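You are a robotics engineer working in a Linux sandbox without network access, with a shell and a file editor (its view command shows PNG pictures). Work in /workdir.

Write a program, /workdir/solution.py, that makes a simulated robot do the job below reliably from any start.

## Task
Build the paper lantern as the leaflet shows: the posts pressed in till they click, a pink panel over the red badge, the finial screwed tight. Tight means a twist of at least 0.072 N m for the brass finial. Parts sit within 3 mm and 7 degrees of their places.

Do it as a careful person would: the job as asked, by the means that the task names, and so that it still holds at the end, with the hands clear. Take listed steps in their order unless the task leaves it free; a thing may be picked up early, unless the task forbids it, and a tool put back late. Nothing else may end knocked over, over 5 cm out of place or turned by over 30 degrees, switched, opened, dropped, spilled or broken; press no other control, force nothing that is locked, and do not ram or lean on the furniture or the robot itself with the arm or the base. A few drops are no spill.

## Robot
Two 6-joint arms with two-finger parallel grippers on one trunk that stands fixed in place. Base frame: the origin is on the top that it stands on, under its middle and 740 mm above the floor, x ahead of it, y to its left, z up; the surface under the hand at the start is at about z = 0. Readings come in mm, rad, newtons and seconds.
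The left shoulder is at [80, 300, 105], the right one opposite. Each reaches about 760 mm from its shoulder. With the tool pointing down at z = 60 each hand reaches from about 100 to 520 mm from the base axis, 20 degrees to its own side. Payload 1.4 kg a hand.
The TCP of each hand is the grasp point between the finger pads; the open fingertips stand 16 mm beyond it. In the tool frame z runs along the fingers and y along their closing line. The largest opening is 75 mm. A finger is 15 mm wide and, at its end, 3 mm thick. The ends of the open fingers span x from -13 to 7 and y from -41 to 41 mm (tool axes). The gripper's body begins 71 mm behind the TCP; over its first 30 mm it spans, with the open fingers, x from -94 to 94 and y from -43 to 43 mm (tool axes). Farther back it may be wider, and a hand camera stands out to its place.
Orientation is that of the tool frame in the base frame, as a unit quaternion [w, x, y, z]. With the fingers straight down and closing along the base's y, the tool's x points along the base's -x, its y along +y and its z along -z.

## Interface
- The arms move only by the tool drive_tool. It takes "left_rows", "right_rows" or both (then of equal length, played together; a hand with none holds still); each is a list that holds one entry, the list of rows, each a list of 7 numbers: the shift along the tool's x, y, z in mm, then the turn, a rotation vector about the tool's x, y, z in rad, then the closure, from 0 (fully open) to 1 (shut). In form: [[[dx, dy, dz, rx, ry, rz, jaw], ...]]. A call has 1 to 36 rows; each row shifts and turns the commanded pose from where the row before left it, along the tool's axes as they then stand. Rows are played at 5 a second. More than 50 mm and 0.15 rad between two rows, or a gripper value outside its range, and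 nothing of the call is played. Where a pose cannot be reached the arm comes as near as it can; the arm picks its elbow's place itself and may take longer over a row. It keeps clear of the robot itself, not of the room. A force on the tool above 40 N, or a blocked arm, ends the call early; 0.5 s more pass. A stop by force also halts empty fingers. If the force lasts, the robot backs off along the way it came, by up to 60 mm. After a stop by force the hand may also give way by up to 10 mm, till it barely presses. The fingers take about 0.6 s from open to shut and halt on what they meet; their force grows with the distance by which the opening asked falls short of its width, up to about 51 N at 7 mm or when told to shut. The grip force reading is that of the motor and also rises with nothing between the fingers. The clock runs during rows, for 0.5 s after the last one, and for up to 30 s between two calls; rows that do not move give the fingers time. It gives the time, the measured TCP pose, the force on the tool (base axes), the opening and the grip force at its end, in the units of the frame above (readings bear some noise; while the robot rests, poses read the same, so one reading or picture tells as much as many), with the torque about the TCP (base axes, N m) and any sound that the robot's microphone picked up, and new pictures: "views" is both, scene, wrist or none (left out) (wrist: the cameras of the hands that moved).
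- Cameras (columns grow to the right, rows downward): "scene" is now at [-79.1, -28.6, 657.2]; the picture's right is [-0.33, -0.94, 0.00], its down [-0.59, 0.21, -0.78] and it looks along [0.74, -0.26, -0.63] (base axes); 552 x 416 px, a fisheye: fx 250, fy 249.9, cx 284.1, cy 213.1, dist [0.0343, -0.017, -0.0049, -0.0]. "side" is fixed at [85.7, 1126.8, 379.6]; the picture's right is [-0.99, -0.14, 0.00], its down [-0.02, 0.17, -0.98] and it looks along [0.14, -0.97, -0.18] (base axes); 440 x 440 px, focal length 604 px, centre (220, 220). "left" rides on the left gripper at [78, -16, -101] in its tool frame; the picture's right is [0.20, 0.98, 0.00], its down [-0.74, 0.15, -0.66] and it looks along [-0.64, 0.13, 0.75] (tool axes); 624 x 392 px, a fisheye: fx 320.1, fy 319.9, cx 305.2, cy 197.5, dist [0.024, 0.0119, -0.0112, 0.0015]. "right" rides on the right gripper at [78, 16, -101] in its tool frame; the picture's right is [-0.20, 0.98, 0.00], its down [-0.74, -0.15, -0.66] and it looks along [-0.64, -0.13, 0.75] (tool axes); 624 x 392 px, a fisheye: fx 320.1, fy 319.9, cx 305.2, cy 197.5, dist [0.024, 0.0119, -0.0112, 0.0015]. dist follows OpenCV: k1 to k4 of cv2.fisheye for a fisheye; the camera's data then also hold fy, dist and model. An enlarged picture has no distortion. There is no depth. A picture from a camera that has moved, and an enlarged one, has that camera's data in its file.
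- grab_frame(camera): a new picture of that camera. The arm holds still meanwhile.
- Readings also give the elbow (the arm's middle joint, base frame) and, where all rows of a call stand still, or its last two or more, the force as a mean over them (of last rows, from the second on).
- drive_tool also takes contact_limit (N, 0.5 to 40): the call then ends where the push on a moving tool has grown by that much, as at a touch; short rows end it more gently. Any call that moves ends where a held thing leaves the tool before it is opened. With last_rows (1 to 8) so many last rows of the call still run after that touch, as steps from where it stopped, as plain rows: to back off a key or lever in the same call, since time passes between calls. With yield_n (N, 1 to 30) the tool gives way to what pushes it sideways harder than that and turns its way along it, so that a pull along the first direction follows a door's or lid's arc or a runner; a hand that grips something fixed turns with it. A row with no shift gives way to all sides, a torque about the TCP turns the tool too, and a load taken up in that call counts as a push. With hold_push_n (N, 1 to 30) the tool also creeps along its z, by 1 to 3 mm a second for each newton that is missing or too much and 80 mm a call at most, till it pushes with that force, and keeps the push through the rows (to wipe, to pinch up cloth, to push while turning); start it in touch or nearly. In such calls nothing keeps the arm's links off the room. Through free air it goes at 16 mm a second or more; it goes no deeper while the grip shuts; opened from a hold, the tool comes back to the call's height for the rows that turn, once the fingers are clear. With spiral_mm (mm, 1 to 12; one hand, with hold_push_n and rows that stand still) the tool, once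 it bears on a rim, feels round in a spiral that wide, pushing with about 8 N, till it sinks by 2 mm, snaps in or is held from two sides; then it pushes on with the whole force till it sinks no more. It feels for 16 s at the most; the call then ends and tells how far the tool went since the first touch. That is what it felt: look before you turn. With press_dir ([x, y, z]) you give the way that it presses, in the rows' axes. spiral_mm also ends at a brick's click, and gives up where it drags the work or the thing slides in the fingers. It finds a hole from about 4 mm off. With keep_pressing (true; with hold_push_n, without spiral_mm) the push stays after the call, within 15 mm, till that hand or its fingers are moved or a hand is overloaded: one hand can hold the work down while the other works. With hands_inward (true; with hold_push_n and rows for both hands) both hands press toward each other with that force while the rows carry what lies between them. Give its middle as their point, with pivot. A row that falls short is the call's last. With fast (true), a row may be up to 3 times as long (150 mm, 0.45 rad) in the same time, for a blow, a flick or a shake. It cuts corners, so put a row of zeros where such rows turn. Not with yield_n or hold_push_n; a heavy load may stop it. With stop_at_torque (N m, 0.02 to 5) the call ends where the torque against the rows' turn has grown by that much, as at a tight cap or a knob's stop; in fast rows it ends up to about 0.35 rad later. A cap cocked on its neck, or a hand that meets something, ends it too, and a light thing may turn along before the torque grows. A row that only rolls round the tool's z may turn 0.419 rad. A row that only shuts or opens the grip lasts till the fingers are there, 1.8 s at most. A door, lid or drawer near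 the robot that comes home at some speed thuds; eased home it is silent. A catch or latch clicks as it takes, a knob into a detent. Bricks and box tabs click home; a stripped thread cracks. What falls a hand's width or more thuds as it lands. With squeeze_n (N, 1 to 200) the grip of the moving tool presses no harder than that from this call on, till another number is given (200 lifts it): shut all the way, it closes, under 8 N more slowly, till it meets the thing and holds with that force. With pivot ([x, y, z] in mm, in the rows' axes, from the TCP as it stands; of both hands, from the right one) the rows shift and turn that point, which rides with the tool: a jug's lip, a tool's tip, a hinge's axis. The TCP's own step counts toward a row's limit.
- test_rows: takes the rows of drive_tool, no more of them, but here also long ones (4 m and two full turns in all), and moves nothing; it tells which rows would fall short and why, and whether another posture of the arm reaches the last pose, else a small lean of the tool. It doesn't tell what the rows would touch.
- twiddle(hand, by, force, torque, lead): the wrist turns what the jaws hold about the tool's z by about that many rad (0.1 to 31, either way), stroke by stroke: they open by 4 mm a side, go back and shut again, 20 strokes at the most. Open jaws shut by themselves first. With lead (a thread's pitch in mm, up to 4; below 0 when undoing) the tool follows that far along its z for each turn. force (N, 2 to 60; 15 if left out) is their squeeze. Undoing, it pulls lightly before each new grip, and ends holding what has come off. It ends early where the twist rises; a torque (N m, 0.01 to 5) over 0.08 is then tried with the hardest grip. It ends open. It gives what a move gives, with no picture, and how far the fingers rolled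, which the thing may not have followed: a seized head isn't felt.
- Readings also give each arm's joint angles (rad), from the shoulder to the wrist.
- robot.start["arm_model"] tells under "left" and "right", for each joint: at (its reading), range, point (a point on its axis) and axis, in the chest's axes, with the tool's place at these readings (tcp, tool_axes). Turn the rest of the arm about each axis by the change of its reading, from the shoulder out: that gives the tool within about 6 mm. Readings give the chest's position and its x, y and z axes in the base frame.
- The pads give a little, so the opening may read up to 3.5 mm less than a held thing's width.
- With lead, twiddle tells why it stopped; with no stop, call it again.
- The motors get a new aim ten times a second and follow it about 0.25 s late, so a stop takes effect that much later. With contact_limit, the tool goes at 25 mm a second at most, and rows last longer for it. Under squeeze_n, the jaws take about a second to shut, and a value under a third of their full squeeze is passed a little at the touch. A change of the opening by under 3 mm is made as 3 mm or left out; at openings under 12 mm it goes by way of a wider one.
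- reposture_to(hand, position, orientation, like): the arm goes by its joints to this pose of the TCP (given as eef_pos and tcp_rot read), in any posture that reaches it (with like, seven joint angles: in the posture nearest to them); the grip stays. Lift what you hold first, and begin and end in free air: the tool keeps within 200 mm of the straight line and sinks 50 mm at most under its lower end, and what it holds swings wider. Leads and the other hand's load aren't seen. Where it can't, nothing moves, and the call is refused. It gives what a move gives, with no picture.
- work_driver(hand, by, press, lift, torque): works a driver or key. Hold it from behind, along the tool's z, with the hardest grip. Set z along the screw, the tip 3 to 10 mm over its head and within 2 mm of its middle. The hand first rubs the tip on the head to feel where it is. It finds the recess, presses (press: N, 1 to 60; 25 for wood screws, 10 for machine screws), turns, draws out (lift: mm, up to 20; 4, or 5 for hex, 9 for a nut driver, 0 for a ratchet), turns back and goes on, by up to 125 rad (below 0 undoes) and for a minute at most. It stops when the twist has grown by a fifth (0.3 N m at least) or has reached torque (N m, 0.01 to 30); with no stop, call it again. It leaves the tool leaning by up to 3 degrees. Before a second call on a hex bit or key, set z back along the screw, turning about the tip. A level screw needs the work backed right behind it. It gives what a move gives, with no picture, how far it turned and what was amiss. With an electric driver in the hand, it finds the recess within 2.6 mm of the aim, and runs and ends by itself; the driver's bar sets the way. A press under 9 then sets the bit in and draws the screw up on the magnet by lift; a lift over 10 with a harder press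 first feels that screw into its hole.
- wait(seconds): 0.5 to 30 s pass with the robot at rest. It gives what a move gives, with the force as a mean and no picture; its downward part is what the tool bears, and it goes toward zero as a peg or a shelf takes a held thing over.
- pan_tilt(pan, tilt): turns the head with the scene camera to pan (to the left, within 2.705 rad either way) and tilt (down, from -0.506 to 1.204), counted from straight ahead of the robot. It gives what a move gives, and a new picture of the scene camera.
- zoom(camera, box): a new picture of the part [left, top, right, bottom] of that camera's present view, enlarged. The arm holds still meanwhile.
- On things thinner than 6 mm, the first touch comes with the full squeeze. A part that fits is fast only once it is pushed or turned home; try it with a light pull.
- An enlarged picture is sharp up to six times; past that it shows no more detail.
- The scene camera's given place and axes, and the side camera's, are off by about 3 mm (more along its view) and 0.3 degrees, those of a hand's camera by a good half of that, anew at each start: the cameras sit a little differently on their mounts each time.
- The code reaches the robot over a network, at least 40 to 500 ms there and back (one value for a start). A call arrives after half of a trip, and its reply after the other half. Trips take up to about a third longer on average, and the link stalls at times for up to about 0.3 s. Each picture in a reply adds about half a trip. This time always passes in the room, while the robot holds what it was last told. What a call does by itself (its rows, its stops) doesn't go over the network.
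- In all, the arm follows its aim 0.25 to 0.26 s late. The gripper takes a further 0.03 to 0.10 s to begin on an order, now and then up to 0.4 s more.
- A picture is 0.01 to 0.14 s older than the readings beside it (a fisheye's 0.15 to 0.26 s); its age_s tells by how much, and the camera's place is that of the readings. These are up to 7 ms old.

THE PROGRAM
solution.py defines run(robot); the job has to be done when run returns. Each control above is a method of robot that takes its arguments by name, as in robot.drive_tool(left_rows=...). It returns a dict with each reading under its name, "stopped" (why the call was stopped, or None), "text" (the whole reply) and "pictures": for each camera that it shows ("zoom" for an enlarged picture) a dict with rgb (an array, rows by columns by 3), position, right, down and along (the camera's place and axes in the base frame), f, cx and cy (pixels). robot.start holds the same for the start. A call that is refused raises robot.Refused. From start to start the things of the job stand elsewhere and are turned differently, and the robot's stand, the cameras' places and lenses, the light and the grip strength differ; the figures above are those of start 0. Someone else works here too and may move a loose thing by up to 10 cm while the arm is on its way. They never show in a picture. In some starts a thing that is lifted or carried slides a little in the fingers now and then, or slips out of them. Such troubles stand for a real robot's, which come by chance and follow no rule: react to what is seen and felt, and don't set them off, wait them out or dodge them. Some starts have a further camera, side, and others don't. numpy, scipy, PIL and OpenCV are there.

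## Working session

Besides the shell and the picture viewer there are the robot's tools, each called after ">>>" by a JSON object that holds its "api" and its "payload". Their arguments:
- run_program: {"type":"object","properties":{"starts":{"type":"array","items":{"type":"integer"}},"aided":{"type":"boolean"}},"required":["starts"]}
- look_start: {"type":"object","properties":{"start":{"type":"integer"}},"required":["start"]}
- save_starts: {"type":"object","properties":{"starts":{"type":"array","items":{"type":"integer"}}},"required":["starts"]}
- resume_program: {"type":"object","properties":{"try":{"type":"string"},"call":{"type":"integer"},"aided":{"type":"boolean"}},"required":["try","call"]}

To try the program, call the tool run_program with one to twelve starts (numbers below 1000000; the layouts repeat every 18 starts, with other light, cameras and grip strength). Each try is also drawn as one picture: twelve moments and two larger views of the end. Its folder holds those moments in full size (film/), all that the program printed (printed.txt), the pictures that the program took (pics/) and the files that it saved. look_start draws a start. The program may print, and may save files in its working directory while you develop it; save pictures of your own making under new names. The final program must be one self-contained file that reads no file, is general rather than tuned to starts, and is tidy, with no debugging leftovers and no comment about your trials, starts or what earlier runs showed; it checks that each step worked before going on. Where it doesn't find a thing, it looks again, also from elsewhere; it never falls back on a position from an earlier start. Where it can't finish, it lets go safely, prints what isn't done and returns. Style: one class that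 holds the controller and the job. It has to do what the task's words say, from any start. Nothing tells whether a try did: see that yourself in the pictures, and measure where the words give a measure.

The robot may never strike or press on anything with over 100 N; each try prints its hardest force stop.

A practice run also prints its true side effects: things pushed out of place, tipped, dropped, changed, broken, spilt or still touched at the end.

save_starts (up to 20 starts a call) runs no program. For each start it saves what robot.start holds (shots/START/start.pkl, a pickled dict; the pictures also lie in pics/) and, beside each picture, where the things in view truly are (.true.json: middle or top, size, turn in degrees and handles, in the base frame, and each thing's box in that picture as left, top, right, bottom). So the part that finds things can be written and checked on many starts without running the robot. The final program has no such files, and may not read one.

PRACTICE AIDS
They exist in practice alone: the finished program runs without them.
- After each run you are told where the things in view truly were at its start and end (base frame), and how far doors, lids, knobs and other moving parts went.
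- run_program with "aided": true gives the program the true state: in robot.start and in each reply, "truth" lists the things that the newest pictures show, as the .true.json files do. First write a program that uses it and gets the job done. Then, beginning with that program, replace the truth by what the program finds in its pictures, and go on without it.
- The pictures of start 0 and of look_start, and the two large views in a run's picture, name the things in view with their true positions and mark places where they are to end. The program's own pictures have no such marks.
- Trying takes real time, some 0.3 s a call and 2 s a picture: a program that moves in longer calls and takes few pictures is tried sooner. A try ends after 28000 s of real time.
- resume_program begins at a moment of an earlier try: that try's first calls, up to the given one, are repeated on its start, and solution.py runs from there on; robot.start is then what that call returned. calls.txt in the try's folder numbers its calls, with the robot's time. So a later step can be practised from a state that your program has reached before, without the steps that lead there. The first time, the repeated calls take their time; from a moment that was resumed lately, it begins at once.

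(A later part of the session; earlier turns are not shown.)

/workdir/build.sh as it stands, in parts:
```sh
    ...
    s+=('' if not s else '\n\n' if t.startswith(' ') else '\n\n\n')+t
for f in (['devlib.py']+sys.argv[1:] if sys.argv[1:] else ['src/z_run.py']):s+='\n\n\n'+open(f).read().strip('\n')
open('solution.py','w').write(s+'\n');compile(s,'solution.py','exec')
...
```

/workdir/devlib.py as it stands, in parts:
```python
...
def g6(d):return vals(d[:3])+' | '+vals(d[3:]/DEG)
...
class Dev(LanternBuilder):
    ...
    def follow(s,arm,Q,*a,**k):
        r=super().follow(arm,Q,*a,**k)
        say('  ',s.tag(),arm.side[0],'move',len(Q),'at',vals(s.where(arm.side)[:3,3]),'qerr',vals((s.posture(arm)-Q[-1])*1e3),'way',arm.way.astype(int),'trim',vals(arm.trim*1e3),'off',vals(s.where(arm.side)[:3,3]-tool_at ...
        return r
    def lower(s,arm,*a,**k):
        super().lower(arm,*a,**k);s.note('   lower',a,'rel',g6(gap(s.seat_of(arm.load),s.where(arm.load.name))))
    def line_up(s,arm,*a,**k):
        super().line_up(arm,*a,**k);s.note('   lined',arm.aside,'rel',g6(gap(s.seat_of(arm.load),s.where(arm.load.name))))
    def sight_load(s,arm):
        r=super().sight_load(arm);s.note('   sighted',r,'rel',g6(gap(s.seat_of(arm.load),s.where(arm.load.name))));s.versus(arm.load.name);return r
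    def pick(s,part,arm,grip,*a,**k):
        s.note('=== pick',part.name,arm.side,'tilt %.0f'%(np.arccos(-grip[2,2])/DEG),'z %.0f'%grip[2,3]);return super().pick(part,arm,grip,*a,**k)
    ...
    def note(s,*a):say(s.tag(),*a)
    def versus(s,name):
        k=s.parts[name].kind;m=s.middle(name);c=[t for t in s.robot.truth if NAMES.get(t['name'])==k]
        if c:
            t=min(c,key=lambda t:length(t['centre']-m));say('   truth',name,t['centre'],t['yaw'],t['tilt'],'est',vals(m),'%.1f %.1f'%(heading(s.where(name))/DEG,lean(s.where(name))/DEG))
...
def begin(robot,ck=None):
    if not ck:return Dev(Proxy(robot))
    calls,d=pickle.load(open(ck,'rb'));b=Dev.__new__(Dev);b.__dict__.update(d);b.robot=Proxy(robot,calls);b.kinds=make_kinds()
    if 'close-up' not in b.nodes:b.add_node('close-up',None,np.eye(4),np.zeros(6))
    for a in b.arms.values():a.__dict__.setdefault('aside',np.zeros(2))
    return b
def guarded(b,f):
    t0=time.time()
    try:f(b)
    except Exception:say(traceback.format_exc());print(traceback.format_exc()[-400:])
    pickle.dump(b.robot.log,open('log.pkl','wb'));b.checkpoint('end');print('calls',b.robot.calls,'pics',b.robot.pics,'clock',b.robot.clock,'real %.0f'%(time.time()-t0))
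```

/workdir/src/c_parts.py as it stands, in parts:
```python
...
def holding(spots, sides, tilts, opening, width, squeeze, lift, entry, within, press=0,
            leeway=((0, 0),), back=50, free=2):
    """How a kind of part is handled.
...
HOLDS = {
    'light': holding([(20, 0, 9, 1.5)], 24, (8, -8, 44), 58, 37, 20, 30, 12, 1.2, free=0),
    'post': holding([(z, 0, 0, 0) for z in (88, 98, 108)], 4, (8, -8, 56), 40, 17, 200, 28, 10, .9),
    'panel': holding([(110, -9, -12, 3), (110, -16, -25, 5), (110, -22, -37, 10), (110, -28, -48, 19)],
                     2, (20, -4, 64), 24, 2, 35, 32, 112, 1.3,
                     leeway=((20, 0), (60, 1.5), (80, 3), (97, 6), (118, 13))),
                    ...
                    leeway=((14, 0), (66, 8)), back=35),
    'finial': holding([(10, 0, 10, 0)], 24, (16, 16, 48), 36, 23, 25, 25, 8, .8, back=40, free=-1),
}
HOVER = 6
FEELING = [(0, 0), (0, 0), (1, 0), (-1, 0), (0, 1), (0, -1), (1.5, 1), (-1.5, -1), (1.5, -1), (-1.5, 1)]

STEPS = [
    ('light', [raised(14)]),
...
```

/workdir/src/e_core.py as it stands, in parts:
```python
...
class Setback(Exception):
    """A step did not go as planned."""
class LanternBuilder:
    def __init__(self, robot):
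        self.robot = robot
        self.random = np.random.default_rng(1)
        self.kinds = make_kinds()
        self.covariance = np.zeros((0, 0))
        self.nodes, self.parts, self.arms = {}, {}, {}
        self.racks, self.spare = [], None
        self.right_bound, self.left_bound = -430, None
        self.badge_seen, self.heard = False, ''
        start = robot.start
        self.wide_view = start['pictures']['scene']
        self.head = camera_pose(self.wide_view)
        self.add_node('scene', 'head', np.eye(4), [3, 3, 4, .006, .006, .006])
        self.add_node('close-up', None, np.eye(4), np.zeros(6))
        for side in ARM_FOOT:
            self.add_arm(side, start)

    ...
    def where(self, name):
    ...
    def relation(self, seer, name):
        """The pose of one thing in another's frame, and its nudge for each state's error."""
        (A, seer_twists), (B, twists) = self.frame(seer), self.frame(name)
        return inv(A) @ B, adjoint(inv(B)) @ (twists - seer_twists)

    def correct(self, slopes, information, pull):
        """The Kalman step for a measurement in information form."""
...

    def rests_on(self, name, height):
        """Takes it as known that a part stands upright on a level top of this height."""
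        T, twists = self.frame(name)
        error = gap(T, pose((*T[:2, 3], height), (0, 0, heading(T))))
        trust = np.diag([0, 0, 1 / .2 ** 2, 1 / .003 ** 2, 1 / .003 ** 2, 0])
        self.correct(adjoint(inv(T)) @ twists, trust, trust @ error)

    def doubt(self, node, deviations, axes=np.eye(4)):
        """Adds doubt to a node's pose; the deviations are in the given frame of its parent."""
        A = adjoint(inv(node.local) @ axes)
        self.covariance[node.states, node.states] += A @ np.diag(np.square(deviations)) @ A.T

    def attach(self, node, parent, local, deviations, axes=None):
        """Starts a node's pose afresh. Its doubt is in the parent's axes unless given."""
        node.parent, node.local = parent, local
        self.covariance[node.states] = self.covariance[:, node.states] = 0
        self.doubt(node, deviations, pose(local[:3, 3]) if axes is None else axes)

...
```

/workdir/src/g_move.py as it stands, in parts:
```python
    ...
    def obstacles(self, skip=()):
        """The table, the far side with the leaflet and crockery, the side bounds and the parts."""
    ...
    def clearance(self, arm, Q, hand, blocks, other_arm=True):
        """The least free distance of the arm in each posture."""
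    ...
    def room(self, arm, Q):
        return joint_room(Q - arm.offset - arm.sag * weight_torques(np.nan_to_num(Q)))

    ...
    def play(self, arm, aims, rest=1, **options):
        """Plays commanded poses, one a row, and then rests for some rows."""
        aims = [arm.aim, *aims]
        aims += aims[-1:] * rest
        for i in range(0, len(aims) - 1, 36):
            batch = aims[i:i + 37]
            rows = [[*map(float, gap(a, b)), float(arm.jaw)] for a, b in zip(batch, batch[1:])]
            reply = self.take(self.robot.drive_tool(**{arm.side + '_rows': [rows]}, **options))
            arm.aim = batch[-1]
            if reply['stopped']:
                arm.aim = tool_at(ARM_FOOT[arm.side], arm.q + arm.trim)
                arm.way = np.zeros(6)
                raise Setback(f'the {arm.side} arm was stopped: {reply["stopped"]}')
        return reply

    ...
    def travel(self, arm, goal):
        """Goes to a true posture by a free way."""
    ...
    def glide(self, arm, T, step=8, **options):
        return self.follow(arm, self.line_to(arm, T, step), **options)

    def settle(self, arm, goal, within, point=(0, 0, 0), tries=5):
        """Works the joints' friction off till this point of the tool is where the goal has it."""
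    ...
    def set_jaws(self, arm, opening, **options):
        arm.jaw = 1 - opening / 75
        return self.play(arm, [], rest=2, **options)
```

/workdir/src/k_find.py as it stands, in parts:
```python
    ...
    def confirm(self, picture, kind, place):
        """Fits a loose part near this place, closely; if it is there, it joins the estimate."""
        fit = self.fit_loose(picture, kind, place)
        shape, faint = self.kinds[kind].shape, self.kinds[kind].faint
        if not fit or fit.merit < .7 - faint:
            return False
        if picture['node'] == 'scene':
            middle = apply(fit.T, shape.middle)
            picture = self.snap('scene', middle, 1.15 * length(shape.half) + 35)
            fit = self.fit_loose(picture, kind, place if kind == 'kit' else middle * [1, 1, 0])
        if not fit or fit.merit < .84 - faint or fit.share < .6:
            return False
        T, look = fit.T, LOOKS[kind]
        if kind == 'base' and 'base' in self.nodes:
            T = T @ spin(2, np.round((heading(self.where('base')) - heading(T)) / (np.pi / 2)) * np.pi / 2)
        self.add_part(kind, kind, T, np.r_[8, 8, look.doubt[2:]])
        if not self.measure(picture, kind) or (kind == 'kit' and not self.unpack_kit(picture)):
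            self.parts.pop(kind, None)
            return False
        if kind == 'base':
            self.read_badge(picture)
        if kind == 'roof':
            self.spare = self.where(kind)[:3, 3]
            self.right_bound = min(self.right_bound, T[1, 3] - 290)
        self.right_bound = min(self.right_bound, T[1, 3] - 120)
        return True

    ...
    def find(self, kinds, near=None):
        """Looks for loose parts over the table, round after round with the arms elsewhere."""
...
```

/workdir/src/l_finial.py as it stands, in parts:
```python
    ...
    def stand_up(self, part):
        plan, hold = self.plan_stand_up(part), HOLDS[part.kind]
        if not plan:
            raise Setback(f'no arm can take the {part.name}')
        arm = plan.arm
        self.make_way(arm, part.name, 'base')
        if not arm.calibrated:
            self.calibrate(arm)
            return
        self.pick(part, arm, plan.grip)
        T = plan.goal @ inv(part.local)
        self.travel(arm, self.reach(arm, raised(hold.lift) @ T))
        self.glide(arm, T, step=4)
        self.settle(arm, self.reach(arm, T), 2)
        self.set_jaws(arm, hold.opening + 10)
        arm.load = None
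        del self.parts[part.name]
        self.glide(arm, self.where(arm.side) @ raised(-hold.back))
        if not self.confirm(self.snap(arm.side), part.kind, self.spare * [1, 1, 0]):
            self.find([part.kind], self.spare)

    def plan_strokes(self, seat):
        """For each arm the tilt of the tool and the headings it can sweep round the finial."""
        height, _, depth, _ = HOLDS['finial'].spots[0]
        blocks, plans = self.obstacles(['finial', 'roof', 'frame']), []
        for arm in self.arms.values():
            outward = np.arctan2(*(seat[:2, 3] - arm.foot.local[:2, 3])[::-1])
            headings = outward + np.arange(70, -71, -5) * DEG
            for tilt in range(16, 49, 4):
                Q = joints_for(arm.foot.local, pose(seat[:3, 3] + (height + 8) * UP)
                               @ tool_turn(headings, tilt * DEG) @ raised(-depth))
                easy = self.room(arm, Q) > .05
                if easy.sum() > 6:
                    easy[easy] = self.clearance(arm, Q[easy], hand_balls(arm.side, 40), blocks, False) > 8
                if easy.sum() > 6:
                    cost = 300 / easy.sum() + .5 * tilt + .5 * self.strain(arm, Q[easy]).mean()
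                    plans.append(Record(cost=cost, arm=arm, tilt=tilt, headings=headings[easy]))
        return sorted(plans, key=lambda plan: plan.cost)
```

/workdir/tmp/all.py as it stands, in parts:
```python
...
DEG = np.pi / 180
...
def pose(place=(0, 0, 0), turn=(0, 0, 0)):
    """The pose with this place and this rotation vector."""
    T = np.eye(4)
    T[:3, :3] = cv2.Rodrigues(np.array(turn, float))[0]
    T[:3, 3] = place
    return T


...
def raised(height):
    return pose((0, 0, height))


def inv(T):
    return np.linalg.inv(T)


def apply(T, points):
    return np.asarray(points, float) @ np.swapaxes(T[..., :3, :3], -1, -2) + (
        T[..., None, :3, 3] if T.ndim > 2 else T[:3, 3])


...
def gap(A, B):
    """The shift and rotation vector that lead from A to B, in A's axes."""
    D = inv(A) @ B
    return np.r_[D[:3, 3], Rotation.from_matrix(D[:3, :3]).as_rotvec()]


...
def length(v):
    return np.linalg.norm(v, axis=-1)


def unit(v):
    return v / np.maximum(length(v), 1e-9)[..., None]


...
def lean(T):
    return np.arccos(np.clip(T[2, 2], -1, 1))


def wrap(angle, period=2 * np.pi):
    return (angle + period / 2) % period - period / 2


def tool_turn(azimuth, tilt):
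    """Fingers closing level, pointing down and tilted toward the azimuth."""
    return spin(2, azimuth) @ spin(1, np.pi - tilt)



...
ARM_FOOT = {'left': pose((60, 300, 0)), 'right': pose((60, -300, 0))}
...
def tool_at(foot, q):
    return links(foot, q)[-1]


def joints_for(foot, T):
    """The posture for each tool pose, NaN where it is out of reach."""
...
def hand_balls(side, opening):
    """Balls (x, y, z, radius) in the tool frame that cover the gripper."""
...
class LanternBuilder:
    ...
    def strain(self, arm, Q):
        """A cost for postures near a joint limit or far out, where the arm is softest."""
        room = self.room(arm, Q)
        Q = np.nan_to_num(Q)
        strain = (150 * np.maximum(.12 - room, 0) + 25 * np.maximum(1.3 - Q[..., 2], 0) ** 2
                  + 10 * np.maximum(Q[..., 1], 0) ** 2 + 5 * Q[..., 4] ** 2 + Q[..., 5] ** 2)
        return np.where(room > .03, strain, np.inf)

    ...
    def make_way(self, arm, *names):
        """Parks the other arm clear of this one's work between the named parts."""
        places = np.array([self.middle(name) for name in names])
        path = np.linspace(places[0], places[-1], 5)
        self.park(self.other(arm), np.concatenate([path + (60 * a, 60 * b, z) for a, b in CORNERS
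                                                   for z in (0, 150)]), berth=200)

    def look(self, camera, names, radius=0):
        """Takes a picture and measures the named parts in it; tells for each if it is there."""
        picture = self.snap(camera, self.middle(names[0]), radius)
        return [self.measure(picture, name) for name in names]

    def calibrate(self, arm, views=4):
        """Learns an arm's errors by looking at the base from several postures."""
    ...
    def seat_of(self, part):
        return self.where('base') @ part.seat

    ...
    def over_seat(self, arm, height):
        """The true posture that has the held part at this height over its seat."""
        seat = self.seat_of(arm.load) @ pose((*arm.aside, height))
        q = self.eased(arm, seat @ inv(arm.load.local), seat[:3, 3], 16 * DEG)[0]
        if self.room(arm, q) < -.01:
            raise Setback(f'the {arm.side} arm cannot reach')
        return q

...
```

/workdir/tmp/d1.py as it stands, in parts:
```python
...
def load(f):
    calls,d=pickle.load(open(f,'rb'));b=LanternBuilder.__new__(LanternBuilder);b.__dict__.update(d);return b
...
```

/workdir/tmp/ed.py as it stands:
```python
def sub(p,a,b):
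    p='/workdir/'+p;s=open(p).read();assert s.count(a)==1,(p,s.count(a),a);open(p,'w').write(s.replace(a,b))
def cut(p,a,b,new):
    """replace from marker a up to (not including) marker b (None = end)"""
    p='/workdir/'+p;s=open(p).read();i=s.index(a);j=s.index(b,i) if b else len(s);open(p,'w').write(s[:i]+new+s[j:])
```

View /workdir/runs/019_start1/film.png

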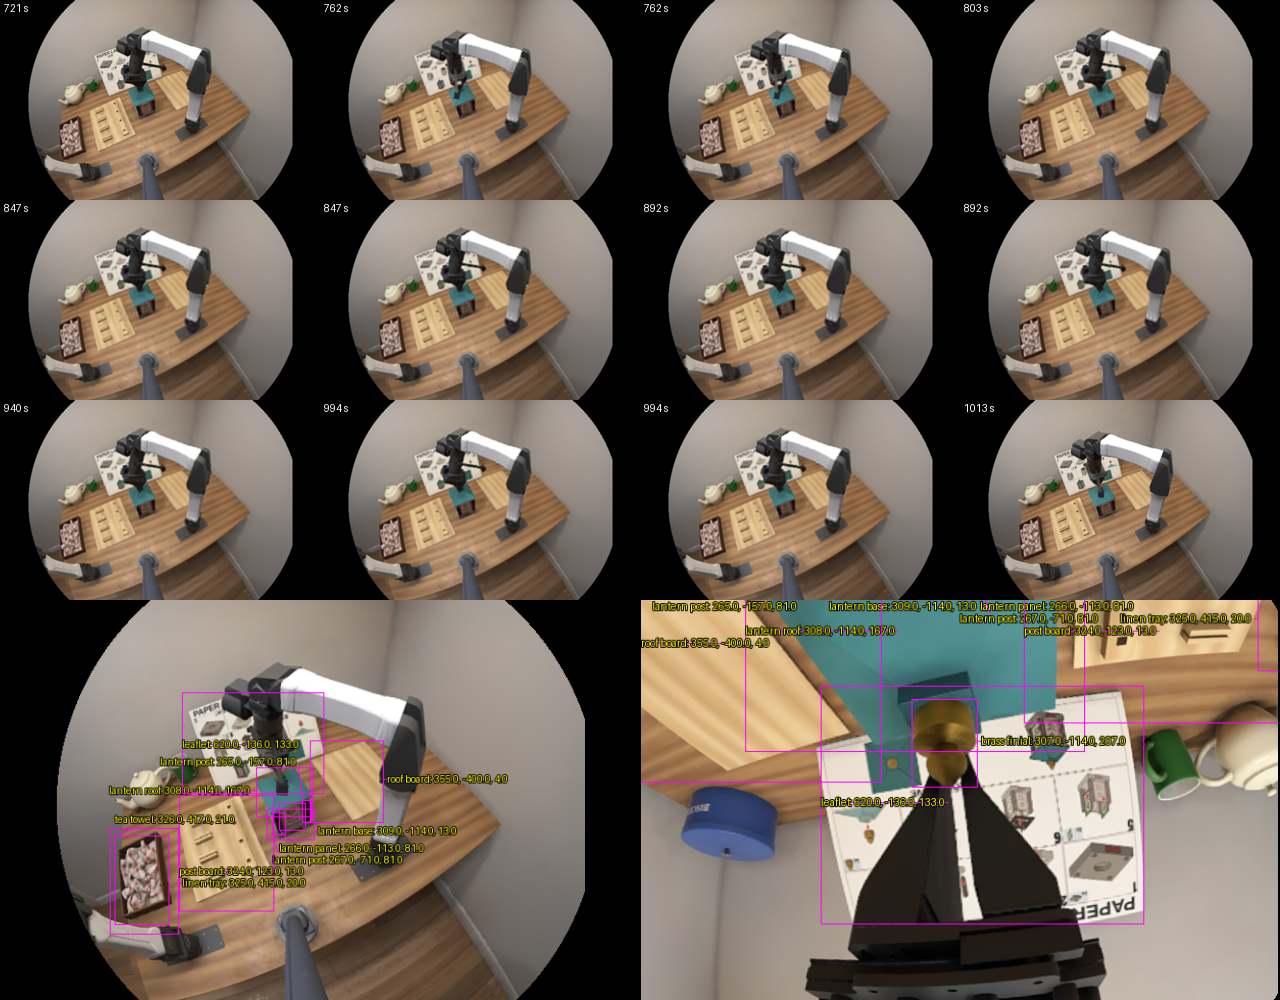

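```bash
cd /workdir && python - <<'E'
exec(open('/workdir/tmp/ed.py').read())
cut('src/e_core.py',"    def rests_on(","    def doubt(",'''    def rests_on(self, name, height, support=None, level=.003):
        """Takes it as known that a part stands upright at this height of a part or the table."""
        T, slopes = self.relation(support, name)
        error = gap(T, pose((*T[:2, 3], height), (0, 0, heading(T))))
        trust = np.diag([0, 0, 1 / .15 ** 2, 1 / level ** 2, 1 / level ** 2, 0])
        self.correct(slopes, trust, trust @ error)

''')
sub('src/g_move.py',"arm.aim = tool_at(ARM_FOOT[arm.side], arm.q + arm.trim)","arm.aim = tool_at(ARM_FOOT[arm.side], arm.q)")
sub('src/c_parts.py',"holding([(10, 0, 10, 0)], 24","holding([(10.5, -2, 10, 0)], 24")
sub('src/c_parts.py',"STEPS = [","""BOARD = 8           # the top of the board that the roof lies on
ROD_TOP = 8         # over the roof
PITCH = 1           # of the rod's thread
TIGHT = .072        # N m
STEPS = [""")
sub('src/l_finial.py',"""            self.find([part.kind], self.spare)
""","""            self.find([part.kind], self.spare)
        T = self.where(part.name)
        if lean(T) < .2 and length(T[:3, 3] - self.spare) < 40:
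            self.rests_on(part.name, self.spare[2])
""")
sub('src/k_find.py',"""            self.spare = self.where(kind)[:3, 3]
""","""            if lean(T) < .03 and abs(T[2, 3] - BOARD) < 4:
                self.rests_on(kind, BOARD)
            self.spare = self.where(kind)[:3, 3]
""")
cut('src/l_finial.py',"    def plan_strokes(",None,'''    def on_rod(self, height):
        return apply(self.where('frame'), (0, 0, 62 - ROD_TOP + height))

    def round_rod(self, strokes, headings, height):
        """The postures that hold the finial at this height of the rod from these headings."""
        level, x, z, _ = HOLDS['finial'].spots[0]
        return joints_for(strokes.arm.foot.local, pose(self.on_rod(height + level))
                          @ tool_turn(np.asarray(headings), strokes.tilt * DEG) @ pose((-x, 0, -z)))

    def plan_strokes(self):
        """Arms and tilts of the tool, best first, with the headings they sweep clockwise."""
        blocks, plans = self.obstacles(['finial', 'roof', 'frame']), []
        for arm in self.arms.values():
            outward = np.arctan2(*(self.on_rod(0) - arm.foot.local[:3, 3])[1::-1])
            headings = outward + np.arange(60, -61, -5) * DEG
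            for tilt in range(16, 49, 4):
                plan = Record(arm=arm, tilt=tilt)
                Q = self.round_rod(plan, headings, ROD_TOP + HOVER)
                easy = self.room(arm, Q) > .045
                if easy.any():
                    easy[easy] = self.clearance(arm, Q[easy], hand_balls(arm.side, 40), blocks, False) > 8
                if easy.sum() > 8:
                    plan.cost = 300 / easy.sum() + .5 * tilt + .5 * self.strain(arm, Q[easy]).mean()
                    plan.headings = np.linspace(*headings[easy][[0, -1]], 2 + int(easy.sum() * .6))
                    plans.append(plan)
        return sorted(plans, key=lambda plan: plan.cost)

    def sight_finial(self, arm):
        """Measures the lantern and, closely, the finial on it."""
        self.doubt(self.parts['base'], [.3, .3, 0, 0, 0, .005])
        self.doubt(self.parts['roof'], [.5, .5, 0, 0, 0, .01])
        self.look('scene', ['roof', 'base', 'frame'], 140)
        return self.look(arm.side, ['finial', 'roof'], 45)[0]

    def set_on_rod(self, arm, strokes):
        """Sets the held finial on the rod, and knows it by the height that it sinks to."""
        part, grip = arm.load, inv(arm.load.local)
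        turn = strokes.headings[0] - heading(self.where('base')) - np.arctan2(grip[1, 2], grip[0, 2])
        part.seat = pose(apply(inv(self.where('base')), self.on_rod(0)), (0, 0, turn))
        arm.aside = 5.5 * unit(grip[:2, 1])
        self.travel(arm, self.over_seat(arm, ROD_TOP + HOVER + 5))
        self.doubt(part, [1, .1, 1, .004, .03, .004])
        for aside in [arm.aside] + FEELING:
            if not self.sight_finial(arm):
                raise Setback('the finial has moved in the fingers')
            arm.aside = np.array(aside, float)
            self.line_up(arm, ROD_TOP + 4, .7 + .2 * length(arm.aside))
            self.lower(arm, 1)
            self.look(arm.side, ['roof', 'finial'])
            if length(arm.aside) > 5:
                self.rests_on('finial', 62, 'frame', level=1)
            elif self.height(part) < ROD_TOP - 1.1:
                return
            self.lower(arm, ROD_TOP + HOVER)
        raise Setback('the finial does not go on the rod')

    def stroke(self, strokes, height):
        """Turns the gripped finial by one stroke and lets go. Tells if it ran freely."""
        arm = strokes.arm
        try:
            self.follow(arm, self.round_rod(strokes, strokes.headings, height - 2), stop_at_torque=.09)
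            return True
        except Setback:
            return False
        finally:
            self.set_jaws(arm, 33)

    def grip_on_rod(self, strokes, start, height, squeeze):
        """Swings the open hand round the finial to a heading and grips it there."""
        arm = strokes.arm
        now = start + wrap(np.arctan2(*self.where(arm.side)[1::-1, 2]) - start)
        Q = self.round_rod(strokes, np.linspace(now, start, 2 + int(abs(start - now) / .13)), height + .5)
        self.follow(arm, Q)
        self.settle(arm, Q[-1], 1.3)
        if squeeze:
            self.set_jaws(arm, 0, squeeze_n=squeeze)
            if abs(arm.width - HOLDS['finial'].width) > 3:
                raise Setback('the finial is not in the fingers')

    def twist_at(self, strokes, heading, height):
        """Turns to this heading; returns the torque that the hand then reads round the rod."""
        arm = strokes.arm
        reply = self.follow(arm, self.round_rod(strokes, [heading], height), rest=2)
        lever = (self.where(arm.side)[:3, 3] - self.on_rod(0)) / 1000
        return reply[arm.side + '_wrist_torque'][2] + np.cross(lever, arm.force)[2]

    def tighten(self, strokes, height):
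        """Turns in small steps till the twist, less that of the empty hand, is well over the mark."""
        start, *headings = strokes.headings.mean() + np.arange(12, -13, -3) * DEG
        self.grip_on_rod(strokes, start, height, 0)
        idle = np.mean([self.twist_at(strokes, heading, height) for heading in headings[:6]][1:])
        for squeeze in (20, 28):
            self.grip_on_rod(strokes, start, height, squeeze)
            twists = [0]
            for heading in headings:
                twists.append(self.twist_at(strokes, heading, height - 3) - idle)
                if min(twists[-2:]) > 1.5 * TIGHT:
                    break
            self.set_jaws(strokes.arm, 33)
            if min(twists[-2:]) > 1.5 * TIGHT or max(twists) < TIGHT:
                return max(twists) > TIGHT
        return False

    def screw_down(self, strokes):
        """Works the finial down the rod from the open hand that stands round it, till it is tight."""
        arm, part = strokes.arm, self.parts['finial']
        fall = PITCH * abs(strokes.headings[0] - strokes.headings[-1]) / (2 * np.pi)
        for count in range(int(1.6 * ROD_TOP / fall)):
            if count % 4 == 0:
                self.doubt(part, [.3, .3, .7, .005, .005, 0])
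                if self.sight_finial(arm) is False:
                    raise Setback('the finial is not on the rod')
            height = max(self.height(part), 0)
            self.grip_on_rod(strokes, strokes.headings[0], height, 18)
            if self.stroke(strokes, height) and self.height(part) > -.6:
                part.local = part.local @ raised(-fall)
            elif height < 2 and self.tighten(strokes, 0):
                part.local[2, 3] = part.seat[2, 3]
                return
        raise Setback('the finial does not get tight')

    def fit_finial(self):
        part = self.parts['finial']
        if lean(self.where('finial')) > .5:
            return self.stand_up(part)
        for strokes in self.plan_strokes():
            plan = self.plan(part, pose(self.on_rod(0)), [strokes.arm.side], [strokes.tilt] * 3)
            if plan:
                break
        else:
            raise Setback('no arm can put the finial on the rod')
        arm = plan.arm
        self.make_way(arm, part.name, 'base')
        if not arm.calibrated:
            return self.calibrate(arm)
        self.pick(part, arm, plan.grip)
        self.set_on_rod(arm, strokes)
        height = self.height(part)
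        self.stroke(strokes, height - 1)
        arm.load = None
        self.attach(part, 'base', part.seat @ raised(height), [.3, .3, .5, .01, .01, .02])
        self.screw_down(strokes)
        self.glide(arm, self.where(arm.side) @ raised(-50))
        self.tight = True
''')
sub('src/e_core.py',"self.badge_seen, self.heard = False, ''","self.badge_seen, self.tight, self.heard = False, False, ''")
sub('devlib.py',"    def sight_load(","""    def sight_finial(s,arm):
        r=super().sight_finial(arm);s.note('   sighted',r,'rel',g6(gap(s.seat_of(s.parts['finial']),s.where('finial'))));s.versus('finial');return r
    def stroke(s,st,h):
        r=super().stroke(st,h);s.note('   STROKE',r,'h %.2f'%h);return r
    def twist_at(s,st,hd,h):
        r=super().twist_at(st,hd,h);s.note('   TWIST %.3f'%r,'w',st.arm.width);return r
    def rests_on(s,name,*a,**k):
        before=s.where(name);super().rests_on(name,*a,**k);s.note('   rests',name,a,g6(gap(before,s.where(name))))
    def sight_load(""")
sub('devlib.py',"    if 'close-up' not","    b.__dict__.setdefault('tight',False)\n    if 'close-up' not")
E
cat > ex9.py <<'E'
def job(b):
    b.rests_on('finial',8)
    while not b.tight:b.fit_finial()
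    b.look('right',['finial']);b.versus('finial')
def run(robot):guarded(begin(robot,'/workdir/runs/015_start1/ck_upright.pkl'),job)
E
./build.sh ex9.py
```

```text
(no output)
```

>>> {"api": "resume_program", "payload": {"try": "015_start1", "call": 337, "aided": true}}

```text
start 1: the program ran to its end; ended at 963 s after 188 calls; force stops 0; side effects: none; picture: runs/020_start1/film.png
truly, at the start (base frame, mm): lantern base middle [309.0, -114.0, 13.0], turned -90.0 degrees; lantern panel middle [220.0, 161.0, 63.0], turned -89.0 degrees; lantern panel middle [360.0, 164.0, 63.0], turned -89.0 degrees; lantern panel middle [290.0, 162.0, 63.0], turned -89.0 degrees; lantern panel middle [430.0, 166.0, 63.0], turned -89.0 degrees; battery tea light middle [274.0, -531.0, 29.0], turned 160.0 degrees; top frame middle [230.0, -364.0, 39.0], turned 148.0 degrees; lantern roof middle [405.0, -341.0, 34.0], turned 95.0 degrees; lantern post middle [220.0, 49.0, 77.0], turned -89.0 degrees; lantern post middle [290.0, 50.0, 77.0], turned -89.0 degrees; lantern post middle [360.0, 52.0, 77.0], turned -89.0 degrees; lantern post middle [430.0, 54.0, 77.0], turned -89.0 degrees; brass finial middle [76.0, -508.0, 12.0], turned -29.0 degrees; roof board middle [355.0, -400.0, 4.0], turned -90.0 degrees; tea towel middle [326.0, 417.0, 21.0], its own corners [[207.0, 488.0, 7.0], [207.0, 332.0, 19.0], [443.0, 346.0, 7.0], [443.0, 487.0, 7.0]], 32% lying open; linen tray middle [325.0, 415.0, 20.0], turned -90.0 degrees
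truly, at the end (base frame, mm): lantern base middle [309.0, -114.0, 13.0], turned -90.0 degrees; lantern panel middle [310.0, -72.0, 81.0], turned 180.0 degrees; lantern panel middle [266.0, -114.0, 81.0], turned -90.0 degrees; top frame middle [310.0, -114.0, 169.0], turned -92.0 degrees; lantern roof middle [310.0, -115.0, 167.0], turned 88.0 degrees; lantern post middle [353.0, -71.0, 81.0], turned 179.0 degrees; lantern post middle [267.0, -71.0, 81.0], turned -90.0 degrees; lantern post middle [266.0, -157.0, 81.0], turned 179.0 degrees; brass finial middle [310.0, -114.0, 207.0], turned -172.0 degrees; post board middle [324.0, 123.0, 13.0], turned -89.0 degrees; leaflet middle [620.0, -136.0, 133.0], turned -92.0 degrees; roof board middle [355.0, -400.0, 4.0], turned -90.0 degrees; tea towel middle [326.0, 417.0, 21.0], its own corners [[207.0, 488.0, 7.0], [207.0, 332.0, 19.0], [443.0, 346.0, 7.0], [443.0, 487.0, 7.0]], 32% lying open; linen tray middle [325.0, 415.0, 20.0], turned -90.0 degrees
calls 525 pics 37 clock 962.7 real 793
```

```bash
cd /workdir/runs/020_start1 && grep -E "STROKE|TWIST|sighted|truth|lower|lined|rests|heard|stopped|False|Error|Setback" log.txt | cut -c1-150
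```

```text
#337 t0    rests finial (8,) -3.1 0.3 2.1 | -0.1 -0.9 -0.4
#348 t577    sighted True rel -0.7 4.6 20.5 | 0.4 0.3 0.2
   truth finial [305.0, -117.0, 228.0] -93.0 0 est 304.8 -116.0 227.9 88.3 0.4
#350 t582    lined [-0.   5.5] rel -0.9 5.6 10.7 | 0.6 0.3 -0.1
#351 t584    lower (1,) rel 0.3 4.9 7.0 | -0.7 -0.7 -0.1
   #352 t584 see right camera finial False sc 0.38 sh 173 su 0 d 0.0 0.0 -0.0 | 0.0 0.0 0.0 cpu 0.10
#352 t584    rests finial (62, 'frame') -0.4 0.1 0.4 | 0.0 -0.1 0.0
#353 t586    lower (14,) rel -0.2 7.1 14.7 | 0.1 -0.2 -0.1
#356 t586    sighted True rel 0.1 6.8 14.9 | 0.2 -0.0 0.0
   truth finial [303.0, -116.0, 222.0] -93.0 1 est 302.6 -115.7 222.2 88.1 0.1
#361 t597    lined [0. 0.] rel -0.4 -0.4 11.4 | 0.2 0.1 0.4
#362 t598    lower (1,) rel 0.2 -0.4 7.4 | -1.5 -0.7 -0.0
#364 t600    lower (14,) rel -1.1 0.5 12.6 | -0.1 0.1 0.2
#367 t600    sighted True rel -0.6 0.6 12.6 | -0.1 0.0 0.3
   truth finial [309.0, -117.0, 220.0] -93.0 1 est 308.8 -116.6 220.0 88.4 0.2
#369 t606    lined [0. 0.] rel -0.1 -0.2 11.0 | 0.2 0.1 0.4
#370 t607    lower (1,) rel -0.0 -0.7 7.3 | -0.9 -0.5 -0.0
#372 t610    lower (14,) rel -0.5 0.3 14.4 | -0.3 -0.1 -0.0
#375 t610    sighted True rel 0.2 0.6 14.6 | -0.2 -0.1 0.1
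   truth finial [309.0, -117.0, 222.0] -93.0 2 est 308.7 -116.0 222.0 88.2 0.4
#376 t613    lined [1. 0.] rel 0.9 0.8 11.1 | 0.2 0.2 0.1
#377 t614    lower (1,) rel 1.9 0.2 5.2 | -0.4 -0.4 0.1
   #378 t614 see right camera roof False sc 0.37 sh 714 su 1 d 0.0 -0.0 0.0 | 0.0 -0.0 -0.0 cpu 0.21
#380 t620    STROKE True h 4.60
#383 t620    sighted True rel 0.9 -0.3 5.3 | 0.1 0.3 0.0
   truth finial [310.0, -114.0, 213.0] 164.0 0 est 309.7 -115.3 212.6 88.1 0.3
#387 t634    STROKE True h 5.33
#391 t647    STROKE True h 5.04
#395 t661    STROKE True h 4.75
#399 t676    STROKE True h 4.46
#402 t676    sighted True rel 0.6 -1.0 4.2 | 0.2 0.3 0.0
   truth finial [310.0, -114.0, 212.0] 106.0 0 est 310.4 -115.6 211.5 88.1 0.3
#406 t690    STROKE True h 4.20
#411 t705    STROKE True h 3.91
#415 t717    STROKE True h 3.61
#421 t731    STROKE True h 3.32
#424 t731    sighted True rel 0.6 -0.7 2.9 | 0.2 0.3 -0.0
   truth finial [310.0, -114.0, 210.0] 49.0 0 est 310.1 -115.5 210.2 88.1 0.3
#428 t746    STROKE True h 2.90
#432 t759    STROKE True h 2.60
#436 t772    STROKE True h 2.31
#440 t784    STROKE True h 2.02
#443 t784    sighted True rel 0.7 -1.0 1.7 | 0.2 0.3 0.0
   truth finial [310.0, -114.0, 209.0] -8.0 0 est 310.4 -115.3 209.0 88.2 0.3
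#447 t799    STROKE True h 1.69
   #450 drive_tool ['stopped in row 3 (right hand): the torque grew by the amount asked; the commanded pose is now the measured one']
#451 t808    STROKE False h 1.40
#455 t813    TWIST 0.075 w 32.8
#456 t814    TWIST 0.093 w 32.8
#457 t816    TWIST 0.085 w 32.8
#458 t817    TWIST 0.037 w 32.8
#459 t818    TWIST 0.066 w 32.8
#460 t820    TWIST 0.067 w 32.8
#464 t826    TWIST 0.126 w 23.2
#465 t828    TWIST 0.122 w 23.2
#466 t830    TWIST 0.079 w 23.2
#467 t832    TWIST 0.112 w 23.2
#468 t834    TWIST 0.090 w 23.2
#469 t836    TWIST 0.035 w 23.2
#470 t837    TWIST 0.041 w 23.2
#471 t839    TWIST 0.115 w 23.2
#476 t853    STROKE True h 1.40
#480 t867    STROKE True h 1.11
#483 t867    sighted True rel 0.5 -1.4 0.7 | 0.3 0.2 0.0
   truth finial [310.0, -114.0, 208.0] 3.0 0 est 310.7 -115.5 208.1 88.2 0.3
#487 t883    STROKE True h 0.75
#491 t896    STROKE True h 0.46
#495 t909    STROKE True h 0.17
#499 t921    STROKE True h 0.00
#502 t921    sighted True rel 0.6 -1.8 -0.7 | 0.4 0.2 0.0
   truth finial [310.0, -114.0, 207.0] -55.0 0 est 311.1 -115.6 206.6 88.1 0.4
#506 t935    STROKE True h 0.00
#508 t940    TWIST 0.033 w 33.4
#509 t941    TWIST 0.063 w 33.4
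#510 t942    TWIST 0.073 w 33.4
#511 t943    TWIST 0.032 w 33.4
#512 t945    TWIST 0.061 w 33.4
#513 t946    TWIST 0.071 w 33.4
#516 t951    TWIST 0.162 w 22.8
#517 t952    TWIST 0.127 w 22.8
#518 t954    TWIST 0.140 w 22.8
#519 t955    TWIST 0.126 w 22.8
#520 t956    TWIST 0.157 w 22.8
#521 t958    TWIST 0.197 w 22.8
#522 t959    TWIST 0.258 w 22.8
   #525 t963 see right camera finial False sc 0.29 sh 149 su 0 d 0.0 0.0 0.0 | -0.0 -0.0 -0.0 cpu 0.15
   truth finial [310.0, -114.0, 207.0] -172.0 0 est 311.1 -115.6 207.3 88.1 0.4
```

```bash
cd /workdir; ls; wc -l src/*.py devlib.py; cat build.sh
```

```text
arm0.py
build.sh
c1.py
c2.py
c3.py
c4.py
c5.py
c6.py
c7.py
c8.py
dev.py
devlib.py
ex1.py
ex10.py
ex11.py
ex2.py
ex3.py
ex4.py
ex5.py
ex6.py
ex7.py
ex8.py
ex9.py
lib0.py
m1.py
mk.py
mont.py
old
p1.py
p2.py
p3.py
pics
runs
shots
solution.py
src
start0
t10.py
t11.py
t12.py
t13.py
t14.py
t3.py
t4.py
t5.py
t6.py
t7.py
t8.py
t9.py
tmp
vis.py
  103 src/a_geometry.py
  122 src/b_arm.py
  200 src/c_parts.py
  225 src/d_vision.py
  164 src/e_core.py
   84 src/f_see.py
  168 src/g_move.py
   69 src/h_plan.py
   68 src/i_hand.py
  110 src/j_place.py
  165 src/k_find.py
  217 src/l_finial.py
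   31 src/m_job.py
   79 devlib.py
 1805 total
#!/bin/bash
# build.sh [dev-tail]  : concatenates the sources
cd /workdir
python - "$@" <<'PY'
import glob,sys
s=''
for f in sorted(glob.glob('src/[a-y]_*.py')):
    t=open(f).read().strip('\n')
    s+=('' if not s else '\n\n' if t.startswith(' ') else '\n\n\n')+t
for f in (['devlib.py']+sys.argv[1:] if sys.argv[1:] else ['src/z_run.py']):s+='\n\n\n'+open(f).read().strip('\n')
open('solution.py','w').write(s+'\n');compile(s,'solution.py','exec')
PY
```

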